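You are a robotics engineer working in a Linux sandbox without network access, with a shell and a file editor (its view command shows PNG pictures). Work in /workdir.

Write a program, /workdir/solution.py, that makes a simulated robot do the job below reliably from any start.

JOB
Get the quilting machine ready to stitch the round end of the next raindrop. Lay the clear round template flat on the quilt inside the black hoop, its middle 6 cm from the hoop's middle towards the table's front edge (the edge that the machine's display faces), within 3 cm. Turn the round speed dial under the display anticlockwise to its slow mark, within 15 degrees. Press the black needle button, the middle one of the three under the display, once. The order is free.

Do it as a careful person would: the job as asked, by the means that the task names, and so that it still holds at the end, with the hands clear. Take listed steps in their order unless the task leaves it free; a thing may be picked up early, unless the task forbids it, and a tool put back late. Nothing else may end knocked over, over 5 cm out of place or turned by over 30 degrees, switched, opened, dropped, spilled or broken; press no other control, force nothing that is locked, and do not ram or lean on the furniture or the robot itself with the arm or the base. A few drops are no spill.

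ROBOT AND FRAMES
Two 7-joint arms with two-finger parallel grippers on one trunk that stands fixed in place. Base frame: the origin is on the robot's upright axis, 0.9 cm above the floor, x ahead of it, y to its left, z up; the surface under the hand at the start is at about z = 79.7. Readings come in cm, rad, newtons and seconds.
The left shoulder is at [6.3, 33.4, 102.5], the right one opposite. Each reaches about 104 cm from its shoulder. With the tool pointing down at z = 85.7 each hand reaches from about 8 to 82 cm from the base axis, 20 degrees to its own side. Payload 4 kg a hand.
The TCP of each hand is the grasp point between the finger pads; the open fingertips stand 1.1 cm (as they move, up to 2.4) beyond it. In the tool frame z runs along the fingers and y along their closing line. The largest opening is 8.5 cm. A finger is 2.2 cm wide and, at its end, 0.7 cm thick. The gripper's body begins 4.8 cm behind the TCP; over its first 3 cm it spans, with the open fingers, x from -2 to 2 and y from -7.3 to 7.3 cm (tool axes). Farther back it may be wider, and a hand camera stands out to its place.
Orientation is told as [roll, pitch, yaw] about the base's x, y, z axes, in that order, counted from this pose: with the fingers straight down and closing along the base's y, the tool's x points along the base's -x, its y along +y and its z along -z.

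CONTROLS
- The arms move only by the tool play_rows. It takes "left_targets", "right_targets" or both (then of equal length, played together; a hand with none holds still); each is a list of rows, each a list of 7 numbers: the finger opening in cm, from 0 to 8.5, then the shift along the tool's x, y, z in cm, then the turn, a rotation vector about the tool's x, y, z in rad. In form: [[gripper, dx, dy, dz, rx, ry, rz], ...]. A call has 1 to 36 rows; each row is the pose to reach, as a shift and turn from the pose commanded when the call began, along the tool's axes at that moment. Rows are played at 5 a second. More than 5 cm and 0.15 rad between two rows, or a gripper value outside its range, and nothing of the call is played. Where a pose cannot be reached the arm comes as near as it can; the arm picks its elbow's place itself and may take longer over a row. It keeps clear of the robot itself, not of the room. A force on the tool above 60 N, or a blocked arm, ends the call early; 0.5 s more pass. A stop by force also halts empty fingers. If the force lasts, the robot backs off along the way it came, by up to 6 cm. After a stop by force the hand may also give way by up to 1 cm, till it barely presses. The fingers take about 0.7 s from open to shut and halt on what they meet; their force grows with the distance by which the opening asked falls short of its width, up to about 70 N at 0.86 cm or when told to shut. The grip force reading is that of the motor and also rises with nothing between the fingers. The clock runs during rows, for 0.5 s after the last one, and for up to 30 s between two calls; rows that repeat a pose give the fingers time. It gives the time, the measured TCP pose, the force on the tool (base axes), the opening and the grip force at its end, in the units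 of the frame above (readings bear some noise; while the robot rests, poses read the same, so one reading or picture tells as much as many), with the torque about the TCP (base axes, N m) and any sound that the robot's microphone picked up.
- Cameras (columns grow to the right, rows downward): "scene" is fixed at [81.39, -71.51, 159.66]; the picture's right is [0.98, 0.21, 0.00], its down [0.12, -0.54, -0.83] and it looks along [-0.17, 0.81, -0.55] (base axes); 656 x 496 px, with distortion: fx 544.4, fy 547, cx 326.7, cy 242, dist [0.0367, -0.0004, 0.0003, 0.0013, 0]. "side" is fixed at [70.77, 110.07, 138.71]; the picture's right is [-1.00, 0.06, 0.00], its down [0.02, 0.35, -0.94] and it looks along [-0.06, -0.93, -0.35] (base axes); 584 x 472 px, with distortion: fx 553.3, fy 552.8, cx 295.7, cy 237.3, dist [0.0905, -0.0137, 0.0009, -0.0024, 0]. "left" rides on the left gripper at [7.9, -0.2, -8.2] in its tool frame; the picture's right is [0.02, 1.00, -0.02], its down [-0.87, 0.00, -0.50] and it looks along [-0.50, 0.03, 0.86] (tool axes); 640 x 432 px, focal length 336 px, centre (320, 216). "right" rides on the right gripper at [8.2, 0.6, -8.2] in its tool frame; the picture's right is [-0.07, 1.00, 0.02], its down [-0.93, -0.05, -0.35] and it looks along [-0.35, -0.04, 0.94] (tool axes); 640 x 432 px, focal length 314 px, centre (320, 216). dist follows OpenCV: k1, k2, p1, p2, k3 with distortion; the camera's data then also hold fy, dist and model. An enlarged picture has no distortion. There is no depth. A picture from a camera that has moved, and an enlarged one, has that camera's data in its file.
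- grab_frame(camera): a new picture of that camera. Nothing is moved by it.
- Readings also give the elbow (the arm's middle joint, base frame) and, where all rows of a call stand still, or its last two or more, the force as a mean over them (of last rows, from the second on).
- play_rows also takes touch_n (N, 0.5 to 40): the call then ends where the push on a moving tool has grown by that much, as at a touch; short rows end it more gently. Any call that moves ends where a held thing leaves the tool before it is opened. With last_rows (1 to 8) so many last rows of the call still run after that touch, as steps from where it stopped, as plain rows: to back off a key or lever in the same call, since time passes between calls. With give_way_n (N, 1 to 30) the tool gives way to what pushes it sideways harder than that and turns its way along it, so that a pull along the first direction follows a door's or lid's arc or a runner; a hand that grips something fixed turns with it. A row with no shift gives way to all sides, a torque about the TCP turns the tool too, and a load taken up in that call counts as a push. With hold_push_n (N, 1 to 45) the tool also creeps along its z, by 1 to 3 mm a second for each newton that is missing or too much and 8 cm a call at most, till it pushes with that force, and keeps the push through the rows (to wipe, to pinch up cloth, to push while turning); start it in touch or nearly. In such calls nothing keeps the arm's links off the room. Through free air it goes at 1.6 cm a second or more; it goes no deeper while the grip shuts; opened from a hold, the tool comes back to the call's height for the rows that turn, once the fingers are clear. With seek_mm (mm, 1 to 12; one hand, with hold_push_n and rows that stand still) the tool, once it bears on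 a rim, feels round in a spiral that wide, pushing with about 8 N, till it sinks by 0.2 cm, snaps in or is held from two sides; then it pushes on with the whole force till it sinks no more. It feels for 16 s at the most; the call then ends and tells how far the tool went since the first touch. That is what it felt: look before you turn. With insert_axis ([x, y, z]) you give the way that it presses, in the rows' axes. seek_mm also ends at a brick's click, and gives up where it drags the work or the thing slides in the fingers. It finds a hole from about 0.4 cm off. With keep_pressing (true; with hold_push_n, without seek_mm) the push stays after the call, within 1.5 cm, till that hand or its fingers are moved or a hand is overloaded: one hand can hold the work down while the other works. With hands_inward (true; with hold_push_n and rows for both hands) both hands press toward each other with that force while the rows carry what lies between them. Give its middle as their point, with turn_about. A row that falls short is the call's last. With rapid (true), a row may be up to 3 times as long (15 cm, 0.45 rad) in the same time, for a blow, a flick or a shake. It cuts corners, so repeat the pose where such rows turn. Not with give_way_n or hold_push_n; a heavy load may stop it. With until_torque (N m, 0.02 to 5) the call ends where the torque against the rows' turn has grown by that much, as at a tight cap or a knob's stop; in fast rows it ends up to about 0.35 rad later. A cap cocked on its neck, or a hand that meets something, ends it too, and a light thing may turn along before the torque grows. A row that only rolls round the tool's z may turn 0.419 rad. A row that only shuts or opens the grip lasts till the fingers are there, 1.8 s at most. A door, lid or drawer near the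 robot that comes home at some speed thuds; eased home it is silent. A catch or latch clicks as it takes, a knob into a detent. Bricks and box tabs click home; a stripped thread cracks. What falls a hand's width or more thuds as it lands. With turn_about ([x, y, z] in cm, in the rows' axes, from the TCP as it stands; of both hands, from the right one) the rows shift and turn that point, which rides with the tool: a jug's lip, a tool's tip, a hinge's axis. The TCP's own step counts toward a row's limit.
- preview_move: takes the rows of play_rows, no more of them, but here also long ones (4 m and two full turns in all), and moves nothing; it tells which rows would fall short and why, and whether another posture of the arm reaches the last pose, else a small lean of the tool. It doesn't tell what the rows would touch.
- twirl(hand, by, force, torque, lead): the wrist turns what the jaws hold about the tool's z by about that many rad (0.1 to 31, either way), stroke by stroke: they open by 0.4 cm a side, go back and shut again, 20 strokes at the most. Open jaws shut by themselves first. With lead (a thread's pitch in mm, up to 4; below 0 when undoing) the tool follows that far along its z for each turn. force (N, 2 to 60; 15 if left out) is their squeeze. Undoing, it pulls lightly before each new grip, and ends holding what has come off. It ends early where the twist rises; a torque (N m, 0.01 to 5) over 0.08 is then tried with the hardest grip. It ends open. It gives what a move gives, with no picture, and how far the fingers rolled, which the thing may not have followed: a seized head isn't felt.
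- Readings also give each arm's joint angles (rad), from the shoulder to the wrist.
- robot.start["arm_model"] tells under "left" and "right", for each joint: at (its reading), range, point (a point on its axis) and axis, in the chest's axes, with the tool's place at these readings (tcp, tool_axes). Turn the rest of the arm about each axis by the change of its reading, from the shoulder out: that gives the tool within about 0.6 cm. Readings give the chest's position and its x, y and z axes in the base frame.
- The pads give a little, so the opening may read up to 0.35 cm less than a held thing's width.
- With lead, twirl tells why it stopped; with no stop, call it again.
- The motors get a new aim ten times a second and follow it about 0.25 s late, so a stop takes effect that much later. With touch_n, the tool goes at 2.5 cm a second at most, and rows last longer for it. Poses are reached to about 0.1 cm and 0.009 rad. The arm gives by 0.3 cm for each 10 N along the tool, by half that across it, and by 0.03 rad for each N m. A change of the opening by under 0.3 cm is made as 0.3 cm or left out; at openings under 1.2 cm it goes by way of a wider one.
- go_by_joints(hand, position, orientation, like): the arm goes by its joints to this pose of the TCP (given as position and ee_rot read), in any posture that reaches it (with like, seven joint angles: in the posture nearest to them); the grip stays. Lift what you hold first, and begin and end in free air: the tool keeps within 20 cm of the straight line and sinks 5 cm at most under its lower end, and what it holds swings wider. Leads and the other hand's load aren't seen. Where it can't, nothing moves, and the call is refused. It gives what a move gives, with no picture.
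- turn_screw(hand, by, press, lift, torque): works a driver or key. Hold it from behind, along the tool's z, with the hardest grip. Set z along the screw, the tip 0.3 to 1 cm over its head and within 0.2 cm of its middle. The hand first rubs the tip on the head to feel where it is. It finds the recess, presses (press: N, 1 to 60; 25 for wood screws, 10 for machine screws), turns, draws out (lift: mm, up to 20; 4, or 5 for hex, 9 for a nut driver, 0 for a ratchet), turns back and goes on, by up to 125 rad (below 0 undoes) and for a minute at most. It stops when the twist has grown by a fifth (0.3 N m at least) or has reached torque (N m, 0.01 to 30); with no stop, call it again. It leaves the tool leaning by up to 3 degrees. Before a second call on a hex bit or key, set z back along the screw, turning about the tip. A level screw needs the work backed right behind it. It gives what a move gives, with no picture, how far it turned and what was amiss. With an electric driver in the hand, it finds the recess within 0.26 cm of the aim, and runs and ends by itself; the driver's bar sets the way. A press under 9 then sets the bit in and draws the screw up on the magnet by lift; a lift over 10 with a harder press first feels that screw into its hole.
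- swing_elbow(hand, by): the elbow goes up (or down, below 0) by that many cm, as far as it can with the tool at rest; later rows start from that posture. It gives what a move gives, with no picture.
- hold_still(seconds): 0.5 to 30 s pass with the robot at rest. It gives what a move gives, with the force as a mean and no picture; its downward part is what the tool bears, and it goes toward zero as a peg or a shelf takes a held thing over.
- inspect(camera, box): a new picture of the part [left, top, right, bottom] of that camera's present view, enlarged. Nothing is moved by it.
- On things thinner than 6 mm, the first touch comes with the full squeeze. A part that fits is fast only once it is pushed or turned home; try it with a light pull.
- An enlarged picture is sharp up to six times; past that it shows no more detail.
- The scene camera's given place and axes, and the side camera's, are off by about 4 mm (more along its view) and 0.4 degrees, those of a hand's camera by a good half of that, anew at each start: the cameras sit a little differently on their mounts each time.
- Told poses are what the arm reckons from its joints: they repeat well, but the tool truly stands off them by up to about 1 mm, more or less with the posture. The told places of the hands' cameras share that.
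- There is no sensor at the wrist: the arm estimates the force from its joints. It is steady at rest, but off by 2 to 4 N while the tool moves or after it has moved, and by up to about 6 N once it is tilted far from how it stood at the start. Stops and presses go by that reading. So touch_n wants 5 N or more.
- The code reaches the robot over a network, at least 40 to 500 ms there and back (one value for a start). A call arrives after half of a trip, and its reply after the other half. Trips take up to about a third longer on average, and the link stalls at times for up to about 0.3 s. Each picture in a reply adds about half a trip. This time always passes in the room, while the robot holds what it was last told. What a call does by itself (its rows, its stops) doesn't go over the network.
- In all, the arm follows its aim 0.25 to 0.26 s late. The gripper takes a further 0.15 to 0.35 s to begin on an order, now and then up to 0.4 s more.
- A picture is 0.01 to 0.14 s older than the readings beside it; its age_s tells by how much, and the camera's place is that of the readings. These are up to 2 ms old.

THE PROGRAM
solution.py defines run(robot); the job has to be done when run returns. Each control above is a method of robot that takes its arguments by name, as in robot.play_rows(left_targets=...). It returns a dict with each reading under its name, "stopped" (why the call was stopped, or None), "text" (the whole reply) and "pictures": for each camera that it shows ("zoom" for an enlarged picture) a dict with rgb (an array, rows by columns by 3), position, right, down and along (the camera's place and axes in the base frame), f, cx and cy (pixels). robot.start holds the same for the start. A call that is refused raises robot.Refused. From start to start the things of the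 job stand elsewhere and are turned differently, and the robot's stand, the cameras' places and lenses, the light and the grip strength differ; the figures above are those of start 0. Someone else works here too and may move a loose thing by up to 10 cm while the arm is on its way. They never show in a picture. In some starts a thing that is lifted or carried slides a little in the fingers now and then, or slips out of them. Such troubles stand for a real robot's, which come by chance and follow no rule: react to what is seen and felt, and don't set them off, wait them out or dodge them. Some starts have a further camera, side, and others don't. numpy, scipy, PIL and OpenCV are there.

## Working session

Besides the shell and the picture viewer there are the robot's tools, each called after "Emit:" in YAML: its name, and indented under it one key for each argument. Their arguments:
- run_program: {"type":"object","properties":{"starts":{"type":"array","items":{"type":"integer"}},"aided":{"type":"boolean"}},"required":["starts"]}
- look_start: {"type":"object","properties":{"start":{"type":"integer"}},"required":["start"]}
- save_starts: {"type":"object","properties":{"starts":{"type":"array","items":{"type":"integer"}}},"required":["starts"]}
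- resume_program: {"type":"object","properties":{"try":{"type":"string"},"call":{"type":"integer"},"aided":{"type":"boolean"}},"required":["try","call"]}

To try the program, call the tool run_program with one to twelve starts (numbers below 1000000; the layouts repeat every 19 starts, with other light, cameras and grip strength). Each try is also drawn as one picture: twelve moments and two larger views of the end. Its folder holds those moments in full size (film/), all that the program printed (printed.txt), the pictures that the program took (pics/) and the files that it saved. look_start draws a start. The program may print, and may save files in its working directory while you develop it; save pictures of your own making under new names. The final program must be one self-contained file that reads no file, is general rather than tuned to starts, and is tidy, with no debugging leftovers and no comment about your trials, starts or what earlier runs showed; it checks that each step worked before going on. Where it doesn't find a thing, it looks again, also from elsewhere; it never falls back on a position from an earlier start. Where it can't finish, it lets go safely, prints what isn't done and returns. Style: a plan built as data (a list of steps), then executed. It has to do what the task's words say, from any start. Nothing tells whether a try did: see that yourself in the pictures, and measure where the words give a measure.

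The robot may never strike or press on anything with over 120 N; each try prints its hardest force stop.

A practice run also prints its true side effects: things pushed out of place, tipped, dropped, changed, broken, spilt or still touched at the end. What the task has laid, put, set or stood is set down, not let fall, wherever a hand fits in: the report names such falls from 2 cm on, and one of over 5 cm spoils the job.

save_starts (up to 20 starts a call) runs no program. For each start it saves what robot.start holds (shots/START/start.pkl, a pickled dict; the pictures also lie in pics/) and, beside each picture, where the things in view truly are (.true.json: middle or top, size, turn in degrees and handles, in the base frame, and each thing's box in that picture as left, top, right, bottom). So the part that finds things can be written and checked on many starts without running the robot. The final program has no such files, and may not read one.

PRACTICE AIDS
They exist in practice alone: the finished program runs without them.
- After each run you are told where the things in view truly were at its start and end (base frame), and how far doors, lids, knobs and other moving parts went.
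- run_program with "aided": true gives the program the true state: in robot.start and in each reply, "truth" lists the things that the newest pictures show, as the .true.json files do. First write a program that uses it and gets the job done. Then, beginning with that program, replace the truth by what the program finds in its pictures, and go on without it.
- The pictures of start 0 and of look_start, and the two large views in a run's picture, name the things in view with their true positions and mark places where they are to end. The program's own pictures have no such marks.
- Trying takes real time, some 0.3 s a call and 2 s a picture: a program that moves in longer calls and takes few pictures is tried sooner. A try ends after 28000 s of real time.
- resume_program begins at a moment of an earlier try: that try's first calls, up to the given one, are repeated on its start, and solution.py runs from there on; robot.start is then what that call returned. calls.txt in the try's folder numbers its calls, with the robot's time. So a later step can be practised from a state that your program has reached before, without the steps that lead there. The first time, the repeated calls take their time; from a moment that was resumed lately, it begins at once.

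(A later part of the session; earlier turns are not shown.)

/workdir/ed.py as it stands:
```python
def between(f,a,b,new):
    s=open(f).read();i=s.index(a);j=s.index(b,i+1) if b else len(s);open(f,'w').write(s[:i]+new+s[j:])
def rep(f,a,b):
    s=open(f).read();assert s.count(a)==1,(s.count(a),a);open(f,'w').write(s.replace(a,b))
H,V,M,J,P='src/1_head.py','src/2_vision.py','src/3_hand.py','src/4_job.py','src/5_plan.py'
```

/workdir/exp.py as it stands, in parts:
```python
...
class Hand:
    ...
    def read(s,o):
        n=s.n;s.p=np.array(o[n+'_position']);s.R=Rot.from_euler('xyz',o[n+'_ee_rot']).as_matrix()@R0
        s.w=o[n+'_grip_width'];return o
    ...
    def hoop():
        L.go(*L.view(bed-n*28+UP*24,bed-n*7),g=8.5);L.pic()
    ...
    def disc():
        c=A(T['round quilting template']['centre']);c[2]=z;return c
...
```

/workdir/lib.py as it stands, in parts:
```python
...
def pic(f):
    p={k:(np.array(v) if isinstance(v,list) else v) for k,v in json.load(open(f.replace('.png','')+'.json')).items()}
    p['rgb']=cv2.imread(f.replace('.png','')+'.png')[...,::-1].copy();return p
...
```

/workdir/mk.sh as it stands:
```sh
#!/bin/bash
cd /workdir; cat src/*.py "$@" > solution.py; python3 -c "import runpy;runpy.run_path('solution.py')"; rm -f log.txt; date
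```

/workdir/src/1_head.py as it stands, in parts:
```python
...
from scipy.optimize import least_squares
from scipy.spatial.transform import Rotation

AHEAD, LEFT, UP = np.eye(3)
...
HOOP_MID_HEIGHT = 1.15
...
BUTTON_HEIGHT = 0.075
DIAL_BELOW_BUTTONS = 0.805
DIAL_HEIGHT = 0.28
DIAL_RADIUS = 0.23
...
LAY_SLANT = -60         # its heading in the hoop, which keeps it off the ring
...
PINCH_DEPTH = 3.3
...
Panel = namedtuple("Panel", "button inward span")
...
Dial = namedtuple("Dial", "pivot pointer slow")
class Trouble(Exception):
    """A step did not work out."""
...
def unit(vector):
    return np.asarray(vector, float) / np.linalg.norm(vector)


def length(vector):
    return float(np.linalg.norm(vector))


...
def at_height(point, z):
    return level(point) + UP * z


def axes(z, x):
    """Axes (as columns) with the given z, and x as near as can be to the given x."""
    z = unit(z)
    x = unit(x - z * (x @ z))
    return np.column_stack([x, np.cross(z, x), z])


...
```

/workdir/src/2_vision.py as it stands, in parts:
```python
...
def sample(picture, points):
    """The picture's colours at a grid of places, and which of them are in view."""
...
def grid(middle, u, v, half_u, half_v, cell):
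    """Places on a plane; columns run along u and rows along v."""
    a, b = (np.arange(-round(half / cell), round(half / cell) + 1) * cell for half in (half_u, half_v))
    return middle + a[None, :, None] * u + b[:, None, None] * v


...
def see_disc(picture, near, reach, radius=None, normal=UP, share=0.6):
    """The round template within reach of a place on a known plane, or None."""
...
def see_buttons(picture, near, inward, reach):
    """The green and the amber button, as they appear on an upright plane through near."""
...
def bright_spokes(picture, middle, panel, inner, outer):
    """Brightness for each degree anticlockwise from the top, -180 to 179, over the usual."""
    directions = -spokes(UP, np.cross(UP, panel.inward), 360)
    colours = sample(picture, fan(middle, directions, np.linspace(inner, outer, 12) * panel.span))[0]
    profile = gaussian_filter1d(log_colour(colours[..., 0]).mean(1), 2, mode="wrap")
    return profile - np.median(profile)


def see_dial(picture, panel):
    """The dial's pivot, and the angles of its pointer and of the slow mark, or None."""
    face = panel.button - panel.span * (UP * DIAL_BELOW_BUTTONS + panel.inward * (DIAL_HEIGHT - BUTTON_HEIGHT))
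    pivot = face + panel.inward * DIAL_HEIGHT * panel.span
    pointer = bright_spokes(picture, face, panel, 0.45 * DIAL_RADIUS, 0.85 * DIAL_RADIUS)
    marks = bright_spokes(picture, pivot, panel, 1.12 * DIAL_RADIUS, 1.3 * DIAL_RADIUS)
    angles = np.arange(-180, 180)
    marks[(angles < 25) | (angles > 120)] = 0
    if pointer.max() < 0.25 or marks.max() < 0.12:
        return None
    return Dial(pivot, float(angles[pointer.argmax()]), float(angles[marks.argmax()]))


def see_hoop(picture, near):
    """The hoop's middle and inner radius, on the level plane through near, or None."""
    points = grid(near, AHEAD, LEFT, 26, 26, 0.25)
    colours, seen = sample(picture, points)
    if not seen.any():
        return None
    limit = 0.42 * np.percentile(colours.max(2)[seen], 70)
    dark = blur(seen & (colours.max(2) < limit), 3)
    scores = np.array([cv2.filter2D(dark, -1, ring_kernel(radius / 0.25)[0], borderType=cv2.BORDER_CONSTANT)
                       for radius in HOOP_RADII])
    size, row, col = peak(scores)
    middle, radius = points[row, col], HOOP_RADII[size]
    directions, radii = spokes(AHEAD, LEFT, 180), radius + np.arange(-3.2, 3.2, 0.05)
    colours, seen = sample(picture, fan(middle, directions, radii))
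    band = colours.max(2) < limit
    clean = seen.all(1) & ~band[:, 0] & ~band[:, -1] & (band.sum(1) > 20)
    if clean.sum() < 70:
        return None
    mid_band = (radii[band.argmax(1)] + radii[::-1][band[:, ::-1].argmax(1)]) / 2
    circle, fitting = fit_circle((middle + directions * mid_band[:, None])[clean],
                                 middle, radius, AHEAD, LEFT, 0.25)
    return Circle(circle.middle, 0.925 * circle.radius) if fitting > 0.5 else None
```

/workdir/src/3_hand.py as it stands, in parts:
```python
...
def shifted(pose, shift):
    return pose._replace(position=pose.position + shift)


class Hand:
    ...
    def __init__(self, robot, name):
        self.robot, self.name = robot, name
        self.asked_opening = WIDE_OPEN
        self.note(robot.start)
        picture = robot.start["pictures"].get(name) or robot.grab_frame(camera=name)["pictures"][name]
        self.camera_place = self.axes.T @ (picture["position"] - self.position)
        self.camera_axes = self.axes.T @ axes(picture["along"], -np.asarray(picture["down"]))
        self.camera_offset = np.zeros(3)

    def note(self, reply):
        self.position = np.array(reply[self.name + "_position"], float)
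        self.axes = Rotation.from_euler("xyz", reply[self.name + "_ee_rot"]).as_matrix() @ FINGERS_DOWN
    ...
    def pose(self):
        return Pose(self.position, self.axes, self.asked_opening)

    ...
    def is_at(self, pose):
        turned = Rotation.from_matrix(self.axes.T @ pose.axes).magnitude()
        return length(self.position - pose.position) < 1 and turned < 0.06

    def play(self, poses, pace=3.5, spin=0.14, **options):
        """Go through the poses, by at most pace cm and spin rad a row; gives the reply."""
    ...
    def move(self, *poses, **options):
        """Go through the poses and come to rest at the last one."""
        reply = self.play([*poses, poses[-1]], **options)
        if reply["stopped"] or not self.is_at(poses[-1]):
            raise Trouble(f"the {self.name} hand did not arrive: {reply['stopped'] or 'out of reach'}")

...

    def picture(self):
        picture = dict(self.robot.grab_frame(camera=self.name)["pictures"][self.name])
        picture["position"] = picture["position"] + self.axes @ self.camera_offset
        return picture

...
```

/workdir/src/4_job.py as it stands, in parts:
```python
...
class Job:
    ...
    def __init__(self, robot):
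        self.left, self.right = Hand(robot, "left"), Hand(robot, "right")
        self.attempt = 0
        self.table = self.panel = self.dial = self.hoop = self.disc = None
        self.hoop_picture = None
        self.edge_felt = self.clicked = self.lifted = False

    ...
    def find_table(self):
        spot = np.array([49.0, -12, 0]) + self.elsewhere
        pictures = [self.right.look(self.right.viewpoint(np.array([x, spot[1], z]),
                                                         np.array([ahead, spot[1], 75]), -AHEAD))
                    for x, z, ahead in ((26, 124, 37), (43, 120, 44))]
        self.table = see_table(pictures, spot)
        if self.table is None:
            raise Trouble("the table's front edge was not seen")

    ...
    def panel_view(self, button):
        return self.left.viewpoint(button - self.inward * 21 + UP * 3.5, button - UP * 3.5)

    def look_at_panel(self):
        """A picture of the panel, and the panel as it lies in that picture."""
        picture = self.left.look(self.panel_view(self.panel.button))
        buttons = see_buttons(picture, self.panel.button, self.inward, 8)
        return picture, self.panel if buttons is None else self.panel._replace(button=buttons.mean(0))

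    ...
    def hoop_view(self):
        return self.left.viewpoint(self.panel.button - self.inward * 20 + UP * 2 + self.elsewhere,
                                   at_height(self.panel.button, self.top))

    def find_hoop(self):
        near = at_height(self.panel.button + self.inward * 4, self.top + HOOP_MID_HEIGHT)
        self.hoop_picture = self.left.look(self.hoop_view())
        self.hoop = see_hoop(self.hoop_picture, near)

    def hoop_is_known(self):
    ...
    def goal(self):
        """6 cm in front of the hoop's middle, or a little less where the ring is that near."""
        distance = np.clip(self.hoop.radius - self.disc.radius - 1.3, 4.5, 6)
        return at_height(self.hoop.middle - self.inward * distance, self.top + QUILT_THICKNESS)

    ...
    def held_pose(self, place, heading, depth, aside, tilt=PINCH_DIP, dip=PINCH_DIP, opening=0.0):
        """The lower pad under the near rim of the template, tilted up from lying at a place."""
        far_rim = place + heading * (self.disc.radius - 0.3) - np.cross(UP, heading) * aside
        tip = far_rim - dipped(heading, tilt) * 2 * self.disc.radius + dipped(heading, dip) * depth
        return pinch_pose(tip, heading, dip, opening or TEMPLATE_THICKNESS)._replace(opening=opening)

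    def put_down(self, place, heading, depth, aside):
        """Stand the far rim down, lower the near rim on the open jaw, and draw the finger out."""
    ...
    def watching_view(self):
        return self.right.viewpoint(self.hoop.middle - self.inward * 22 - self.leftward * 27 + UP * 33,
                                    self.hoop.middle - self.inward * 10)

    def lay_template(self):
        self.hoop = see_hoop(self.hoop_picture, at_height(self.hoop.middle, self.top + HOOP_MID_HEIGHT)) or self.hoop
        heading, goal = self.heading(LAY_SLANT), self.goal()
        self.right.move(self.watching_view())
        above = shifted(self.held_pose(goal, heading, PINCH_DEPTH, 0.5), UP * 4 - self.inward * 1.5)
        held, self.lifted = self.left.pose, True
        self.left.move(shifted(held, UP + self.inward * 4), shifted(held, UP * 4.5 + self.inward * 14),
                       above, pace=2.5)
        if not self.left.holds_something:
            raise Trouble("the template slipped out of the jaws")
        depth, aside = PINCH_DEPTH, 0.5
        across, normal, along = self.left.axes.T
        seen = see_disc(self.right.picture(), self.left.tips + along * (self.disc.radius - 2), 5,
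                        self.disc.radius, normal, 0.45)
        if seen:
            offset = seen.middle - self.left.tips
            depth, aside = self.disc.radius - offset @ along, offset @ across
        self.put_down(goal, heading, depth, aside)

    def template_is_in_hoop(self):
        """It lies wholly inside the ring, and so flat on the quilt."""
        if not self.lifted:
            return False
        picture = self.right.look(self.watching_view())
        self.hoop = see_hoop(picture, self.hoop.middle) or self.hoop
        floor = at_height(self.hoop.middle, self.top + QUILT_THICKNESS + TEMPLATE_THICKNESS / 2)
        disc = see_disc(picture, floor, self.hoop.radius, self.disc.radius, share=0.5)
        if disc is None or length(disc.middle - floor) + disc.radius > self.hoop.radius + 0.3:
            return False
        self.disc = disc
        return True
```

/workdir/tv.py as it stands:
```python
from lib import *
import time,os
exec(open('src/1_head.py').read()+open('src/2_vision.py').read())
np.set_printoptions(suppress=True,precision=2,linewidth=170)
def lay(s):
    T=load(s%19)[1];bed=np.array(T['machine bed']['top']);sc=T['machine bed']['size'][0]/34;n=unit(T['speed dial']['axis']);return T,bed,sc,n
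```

```bash
cd /workdir && cat lib.py | head -40; cat > dialv.py <<'EOF'
exec(open('tv.py').read())
import glob,re,sys,json
def runpics(d):
    """pictures of a run in call order, with the log lines that follow each"""
    fs=[f for f in sorted(glob.glob(d+'/pics/*.png')) if '/000_' not in f]
    L=open(d+'/log.txt').read().split('\n');idx=[i for i,l in enumerate(L) if ' pic ' in l]
    out=[]
    for f,i in zip(fs,idx):
        j=i+1
        while j<len(L) and L[j].startswith('    >'): j+=1
        out.append((f,L[i],L[i+1:j]))
    return out
def nums(l): return [float(x) for x in re.findall(r'-?\d+\.\d+',l)]
def dialpics(d):
    txt=open(d+'/log.txt').read().split('\n')
    tr=nums([l for l in txt if 'triangulate' in l][-1]);b=np.array(tr[:6]).reshape(2,3);off=np.array(tr[6:9])
    n=unit(nums([l for l in txt if 'see_table (' in l][-1])[3:6])
    for f,l,r in runpics(d):
        if r and 'see_dial' in r[0]:
            p=pic(f);p['position']=p['position']+axes(n,UP)@off
            panel=Panel(b.mean(0),n,length(b[0]-b[1]))
            bb=see_buttons(p,panel.button,n,8)
            yield f,p,panel._replace(button=bb.mean(0))
if __name__=='__main__':
    ims=[]
    for d in sys.argv[1:]:
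        for f,p,panel in list(dialpics(d))[:2]:
            D=see_dial(p,panel);print(f,D and D[1:])
            g=grid(D.pivot,np.cross(panel.inward,UP)*panel.span,-UP*panel.span,.5,.5,1/300)
            im=np.ascontiguousarray(sample(p,g)[0].clip(0,255).astype(np.uint8)[...,::-1])
            for r in (1.12,1.3): cv2.circle(im,(150,150),int(r*DIAL_RADIUS*300),(0,0,255),1)
            ims.append(im)
    while len(ims)%4: ims.append(ims[0]*0)
    cv2.imwrite('pics/m.png',np.vstack([np.hstack(ims[i:i+4]) for i in range(0,len(ims),4)]))
EOF
python3 dialv.py runs/009*
```

```text
import pickle,json,glob,numpy as np,cv2
def load(s):
    st=pickle.load(open(f'/workdir/shots/{s}/start.pkl','rb'))
    T={}
    for f in glob.glob(f'/workdir/shots/{s}/pics/*.true.json'):
        for t in json.load(open(f))['things']: T[t['name']]=t
    return st,T
def proj(p,X):
    d=np.asarray(X,float)-p['position']
    z=d@p['along'];x=d@p['right']/z;y=d@p['down']/z
    if p.get('dist') is not None:
        k1,k2,p1,p2,k3=p['dist'];r=x*x+y*y;g=1+r*(k1+r*(k2+r*k3))
        x,y=x*g+2*p1*x*y+p2*(r+2*x*x),y*g+p1*(r+2*y*y)+2*p2*x*y
    return np.stack([p['cx']+p['f']*x,p['cy']+p.get('fy',p['f'])*y],-1)
def ortho(p,o,u,v,nu,nv):
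    j,i=np.meshgrid(np.arange(nu),np.arange(nv))
    X=np.asarray(o)+j[...,None]*np.asarray(u)+i[...,None]*np.asarray(v)
    m=proj(p,X).astype(np.float32)
    return cv2.remap(p['rgb'],m[...,0],m[...,1],cv2.INTER_CUBIC)
def pic(f):
    p={k:(np.array(v) if isinstance(v,list) else v) for k,v in json.load(open(f.replace('.png','')+'.json')).items()}
    p['rgb']=cv2.imread(f.replace('.png','')+'.png')[...,::-1].copy();return p
def ray(p,u,v):
    x,y=(u-p['cx'])/p['f'],(v-p['cy'])/p.get('fy',p['f'])
    d=p['along']+x*p['right']+y*p['down'];return d/np.linalg.norm(d)
def tri(*obs):
    A=np.zeros((3,3));b=np.zeros(3)
    for p,u,v in obs:
        d=ray(p,u,v);M=np.eye(3)-np.outer(d,d);A+=M;b+=M@p['position']
    return np.linalg.solve(A,b)
def gam(im,g=.6): return (255*(im/255.)**g).astype(np.uint8)
runs/009_start39/pics/031_left.png (1.0, 73.0)
runs/009_start39/pics/041_left.png (77.0, 73.0)
runs/009_start40/pics/035_left.png (0.0, 74.0)
runs/009_start40/pics/046_left.png (77.0, 74.0)
runs/009_start45/pics/031_left.png (1.0, 74.0)
runs/009_start45/pics/042_left.png (78.0, 74.0)
runs/009_start52/pics/031_left.png (0.0, 74.0)
runs/009_start52/pics/042_left.png (77.0, 73.0)
runs/009_start54/pics/031_left.png (1.0, 73.0)
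runs/009_start54/pics/042_left.png (75.0, 73.0)
runs/009_start56/pics/035_left.png (-3.0, 57.0)
runs/009_start56/pics/045_left.png (62.0, 73.0)
```

View /workdir/pics/m.png

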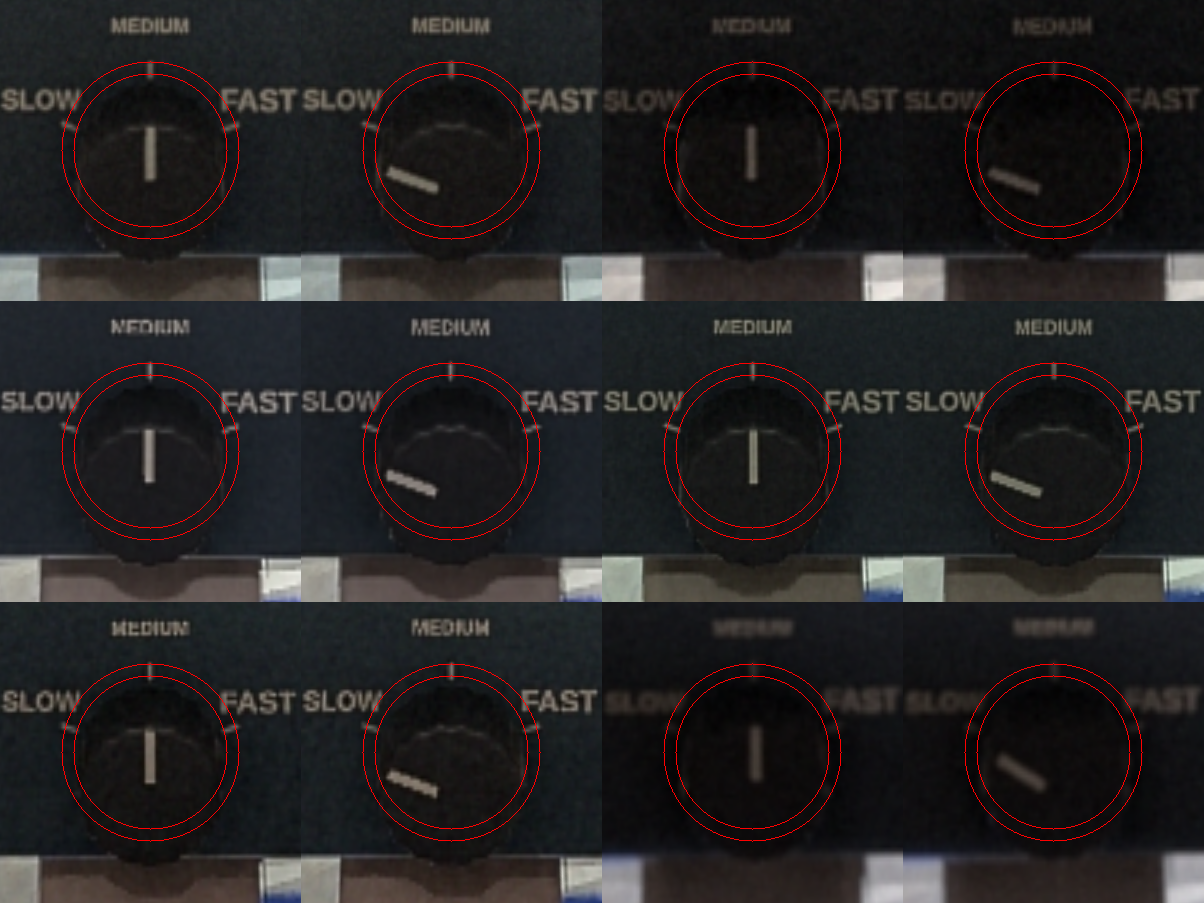

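```bash
cd /workdir && cat > /tmp/e.py <<'EOF'
from ed import *
rep(H,'DIAL_BELOW_BUTTONS = 0.805','DIAL_BELOW_BUTTONS = 0.82')
rep(H,'from scipy.spatial','from scipy.signal import find_peaks\nfrom scipy.spatial')
between(V,'    marks = bright_spokes','def see_hoop','''    marks = bright_spokes(picture, pivot, panel, 1.12 * DIAL_RADIUS, 1.3 * DIAL_RADIUS)
    on_the_left = marks[180 + 25:180 + 100]
    found = 25 + find_peaks(on_the_left, height=max(0.1, 0.5 * on_the_left.max()), distance=8)[0]
    if pointer.max() < 0.25 or not len(found):
        return None
    return Dial(pivot, float(pointer.argmax() - 180), float(found[-1]))


''')
between(M,'    def picture(self)',None,'''    def picture(self, enlarged=False):
        if enlarged:
            picture = self.robot.inspect(camera=self.name, box=self.middle_box)["pictures"]["zoom"]
        else:
            picture = self.robot.grab_frame(camera=self.name)["pictures"][self.name]
        return {**picture, "position": picture["position"] + self.axes @ self.camera_offset}

    def look(self, pose, enlarged=False):
        """A picture from that pose, or from as near to it as the arm reaches."""
        if not self.is_at(pose) or self.asked_opening != pose.opening:
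            stopped = self.play([pose] * 3)["stopped"]
            if stopped:
                raise Trouble(f"the {self.name} hand was stopped: {stopped}")
        return self.picture(enlarged)


''')
rep(M,'''        self.camera_offset = np.zeros(3)
''','''        self.camera_offset = np.zeros(3)
        self.middle_box = [int(picture[centre] + share * picture["f"])
                           for centre, share in (("cx", -0.36), ("cy", -0.26), ("cx", 0.36), ("cy", 0.26))]
''')
rep(J,'((26, 124, 37), (43, 120, 44))','((25, 123, 37), (41, 118, 43))')
rep(J,'''        picture = self.left.look(self.panel_view(self.panel.button))
''','''        picture = self.left.look(self.panel_view(self.panel.button), enlarged=True)
''')
rep(J,'self.hoop.radius - self.disc.radius - 1.3, 4.5','self.hoop.radius - self.disc.radius - 1.1, 4.5')
rep(J,'heading * (self.disc.radius - 0.3)','heading * (self.disc.radius - 0.75)')
rep(J,'''        self.hoop_picture = None
''','')
rep(J,'''        self.hoop_picture = self.left.look(self.hoop_view())
        self.hoop = see_hoop(self.hoop_picture, near)
''','''        self.hoop = see_hoop(self.left.look(self.hoop_view()), near)
''')
between(J,'    def lay_template','    def template_is_in_hoop','''    def watch_hoop(self):
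        """A picture of the hoop from the right hand, which also renews the hoop's place."""
        picture = self.right.look(self.watching_view())
        self.hoop = see_hoop(picture, at_height(self.hoop.middle, self.top + HOOP_MID_HEIGHT)) or self.hoop
        return picture

    def lay_template(self):
        self.watch_hoop()
        heading, goal = self.heading(LAY_SLANT), self.goal()
        above = shifted(self.held_pose(goal, heading, PINCH_DEPTH, 0.5), UP * 4 - self.inward * 1.5)
        held, self.lifted = self.left.pose, True
        self.left.move(shifted(held, UP + self.inward * 4), shifted(held, UP * 4.5 + self.inward * 14),
                       above, pace=2.5)
        if not self.left.holds_something:
            raise Trouble("the template slipped out of the jaws")
        depth, aside = PINCH_DEPTH, 0.5
        across, normal, along = self.left.axes.T
        seen = see_disc(self.right.picture(), self.left.tips + along * (self.disc.radius - 2), 5,
                        self.disc.radius, normal, 0.45)
        if seen:
            offset = seen.middle - self.left.tips
            depth, aside = self.disc.radius - offset @ along, offset @ across
        self.put_down(goal, heading, depth, aside)

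''')
rep(J,'''        picture = self.right.look(self.watching_view())
        self.hoop = see_hoop(picture, self.hoop.middle) or self.hoop
''','''        picture = self.watch_hoop()
''')
EOF
python3 -c "exec(open('/tmp/e.py').read())" && ./mk.sh devlog.py && sed -i 's/\[:2\]:/[:5]:/' dialv.py && python3 dialv.py runs/009* | awk '{printf "%s %s ", $2,$3}'
```

```text
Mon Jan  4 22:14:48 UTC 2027
(1.0, 71.0) (72.0, 70.0) (0.0, 71.0) (72.0, 71.0) (1.0, 71.0) (73.0, 71.0) (0.0, 71.0) (72.0, 70.0) (0.0, 70.0) (70.0, 70.0) (-3.0, 70.0) (57.0, 70.0) (70.0, 70.0) (49.0, 70.0) (70.0, 70.0) 
```

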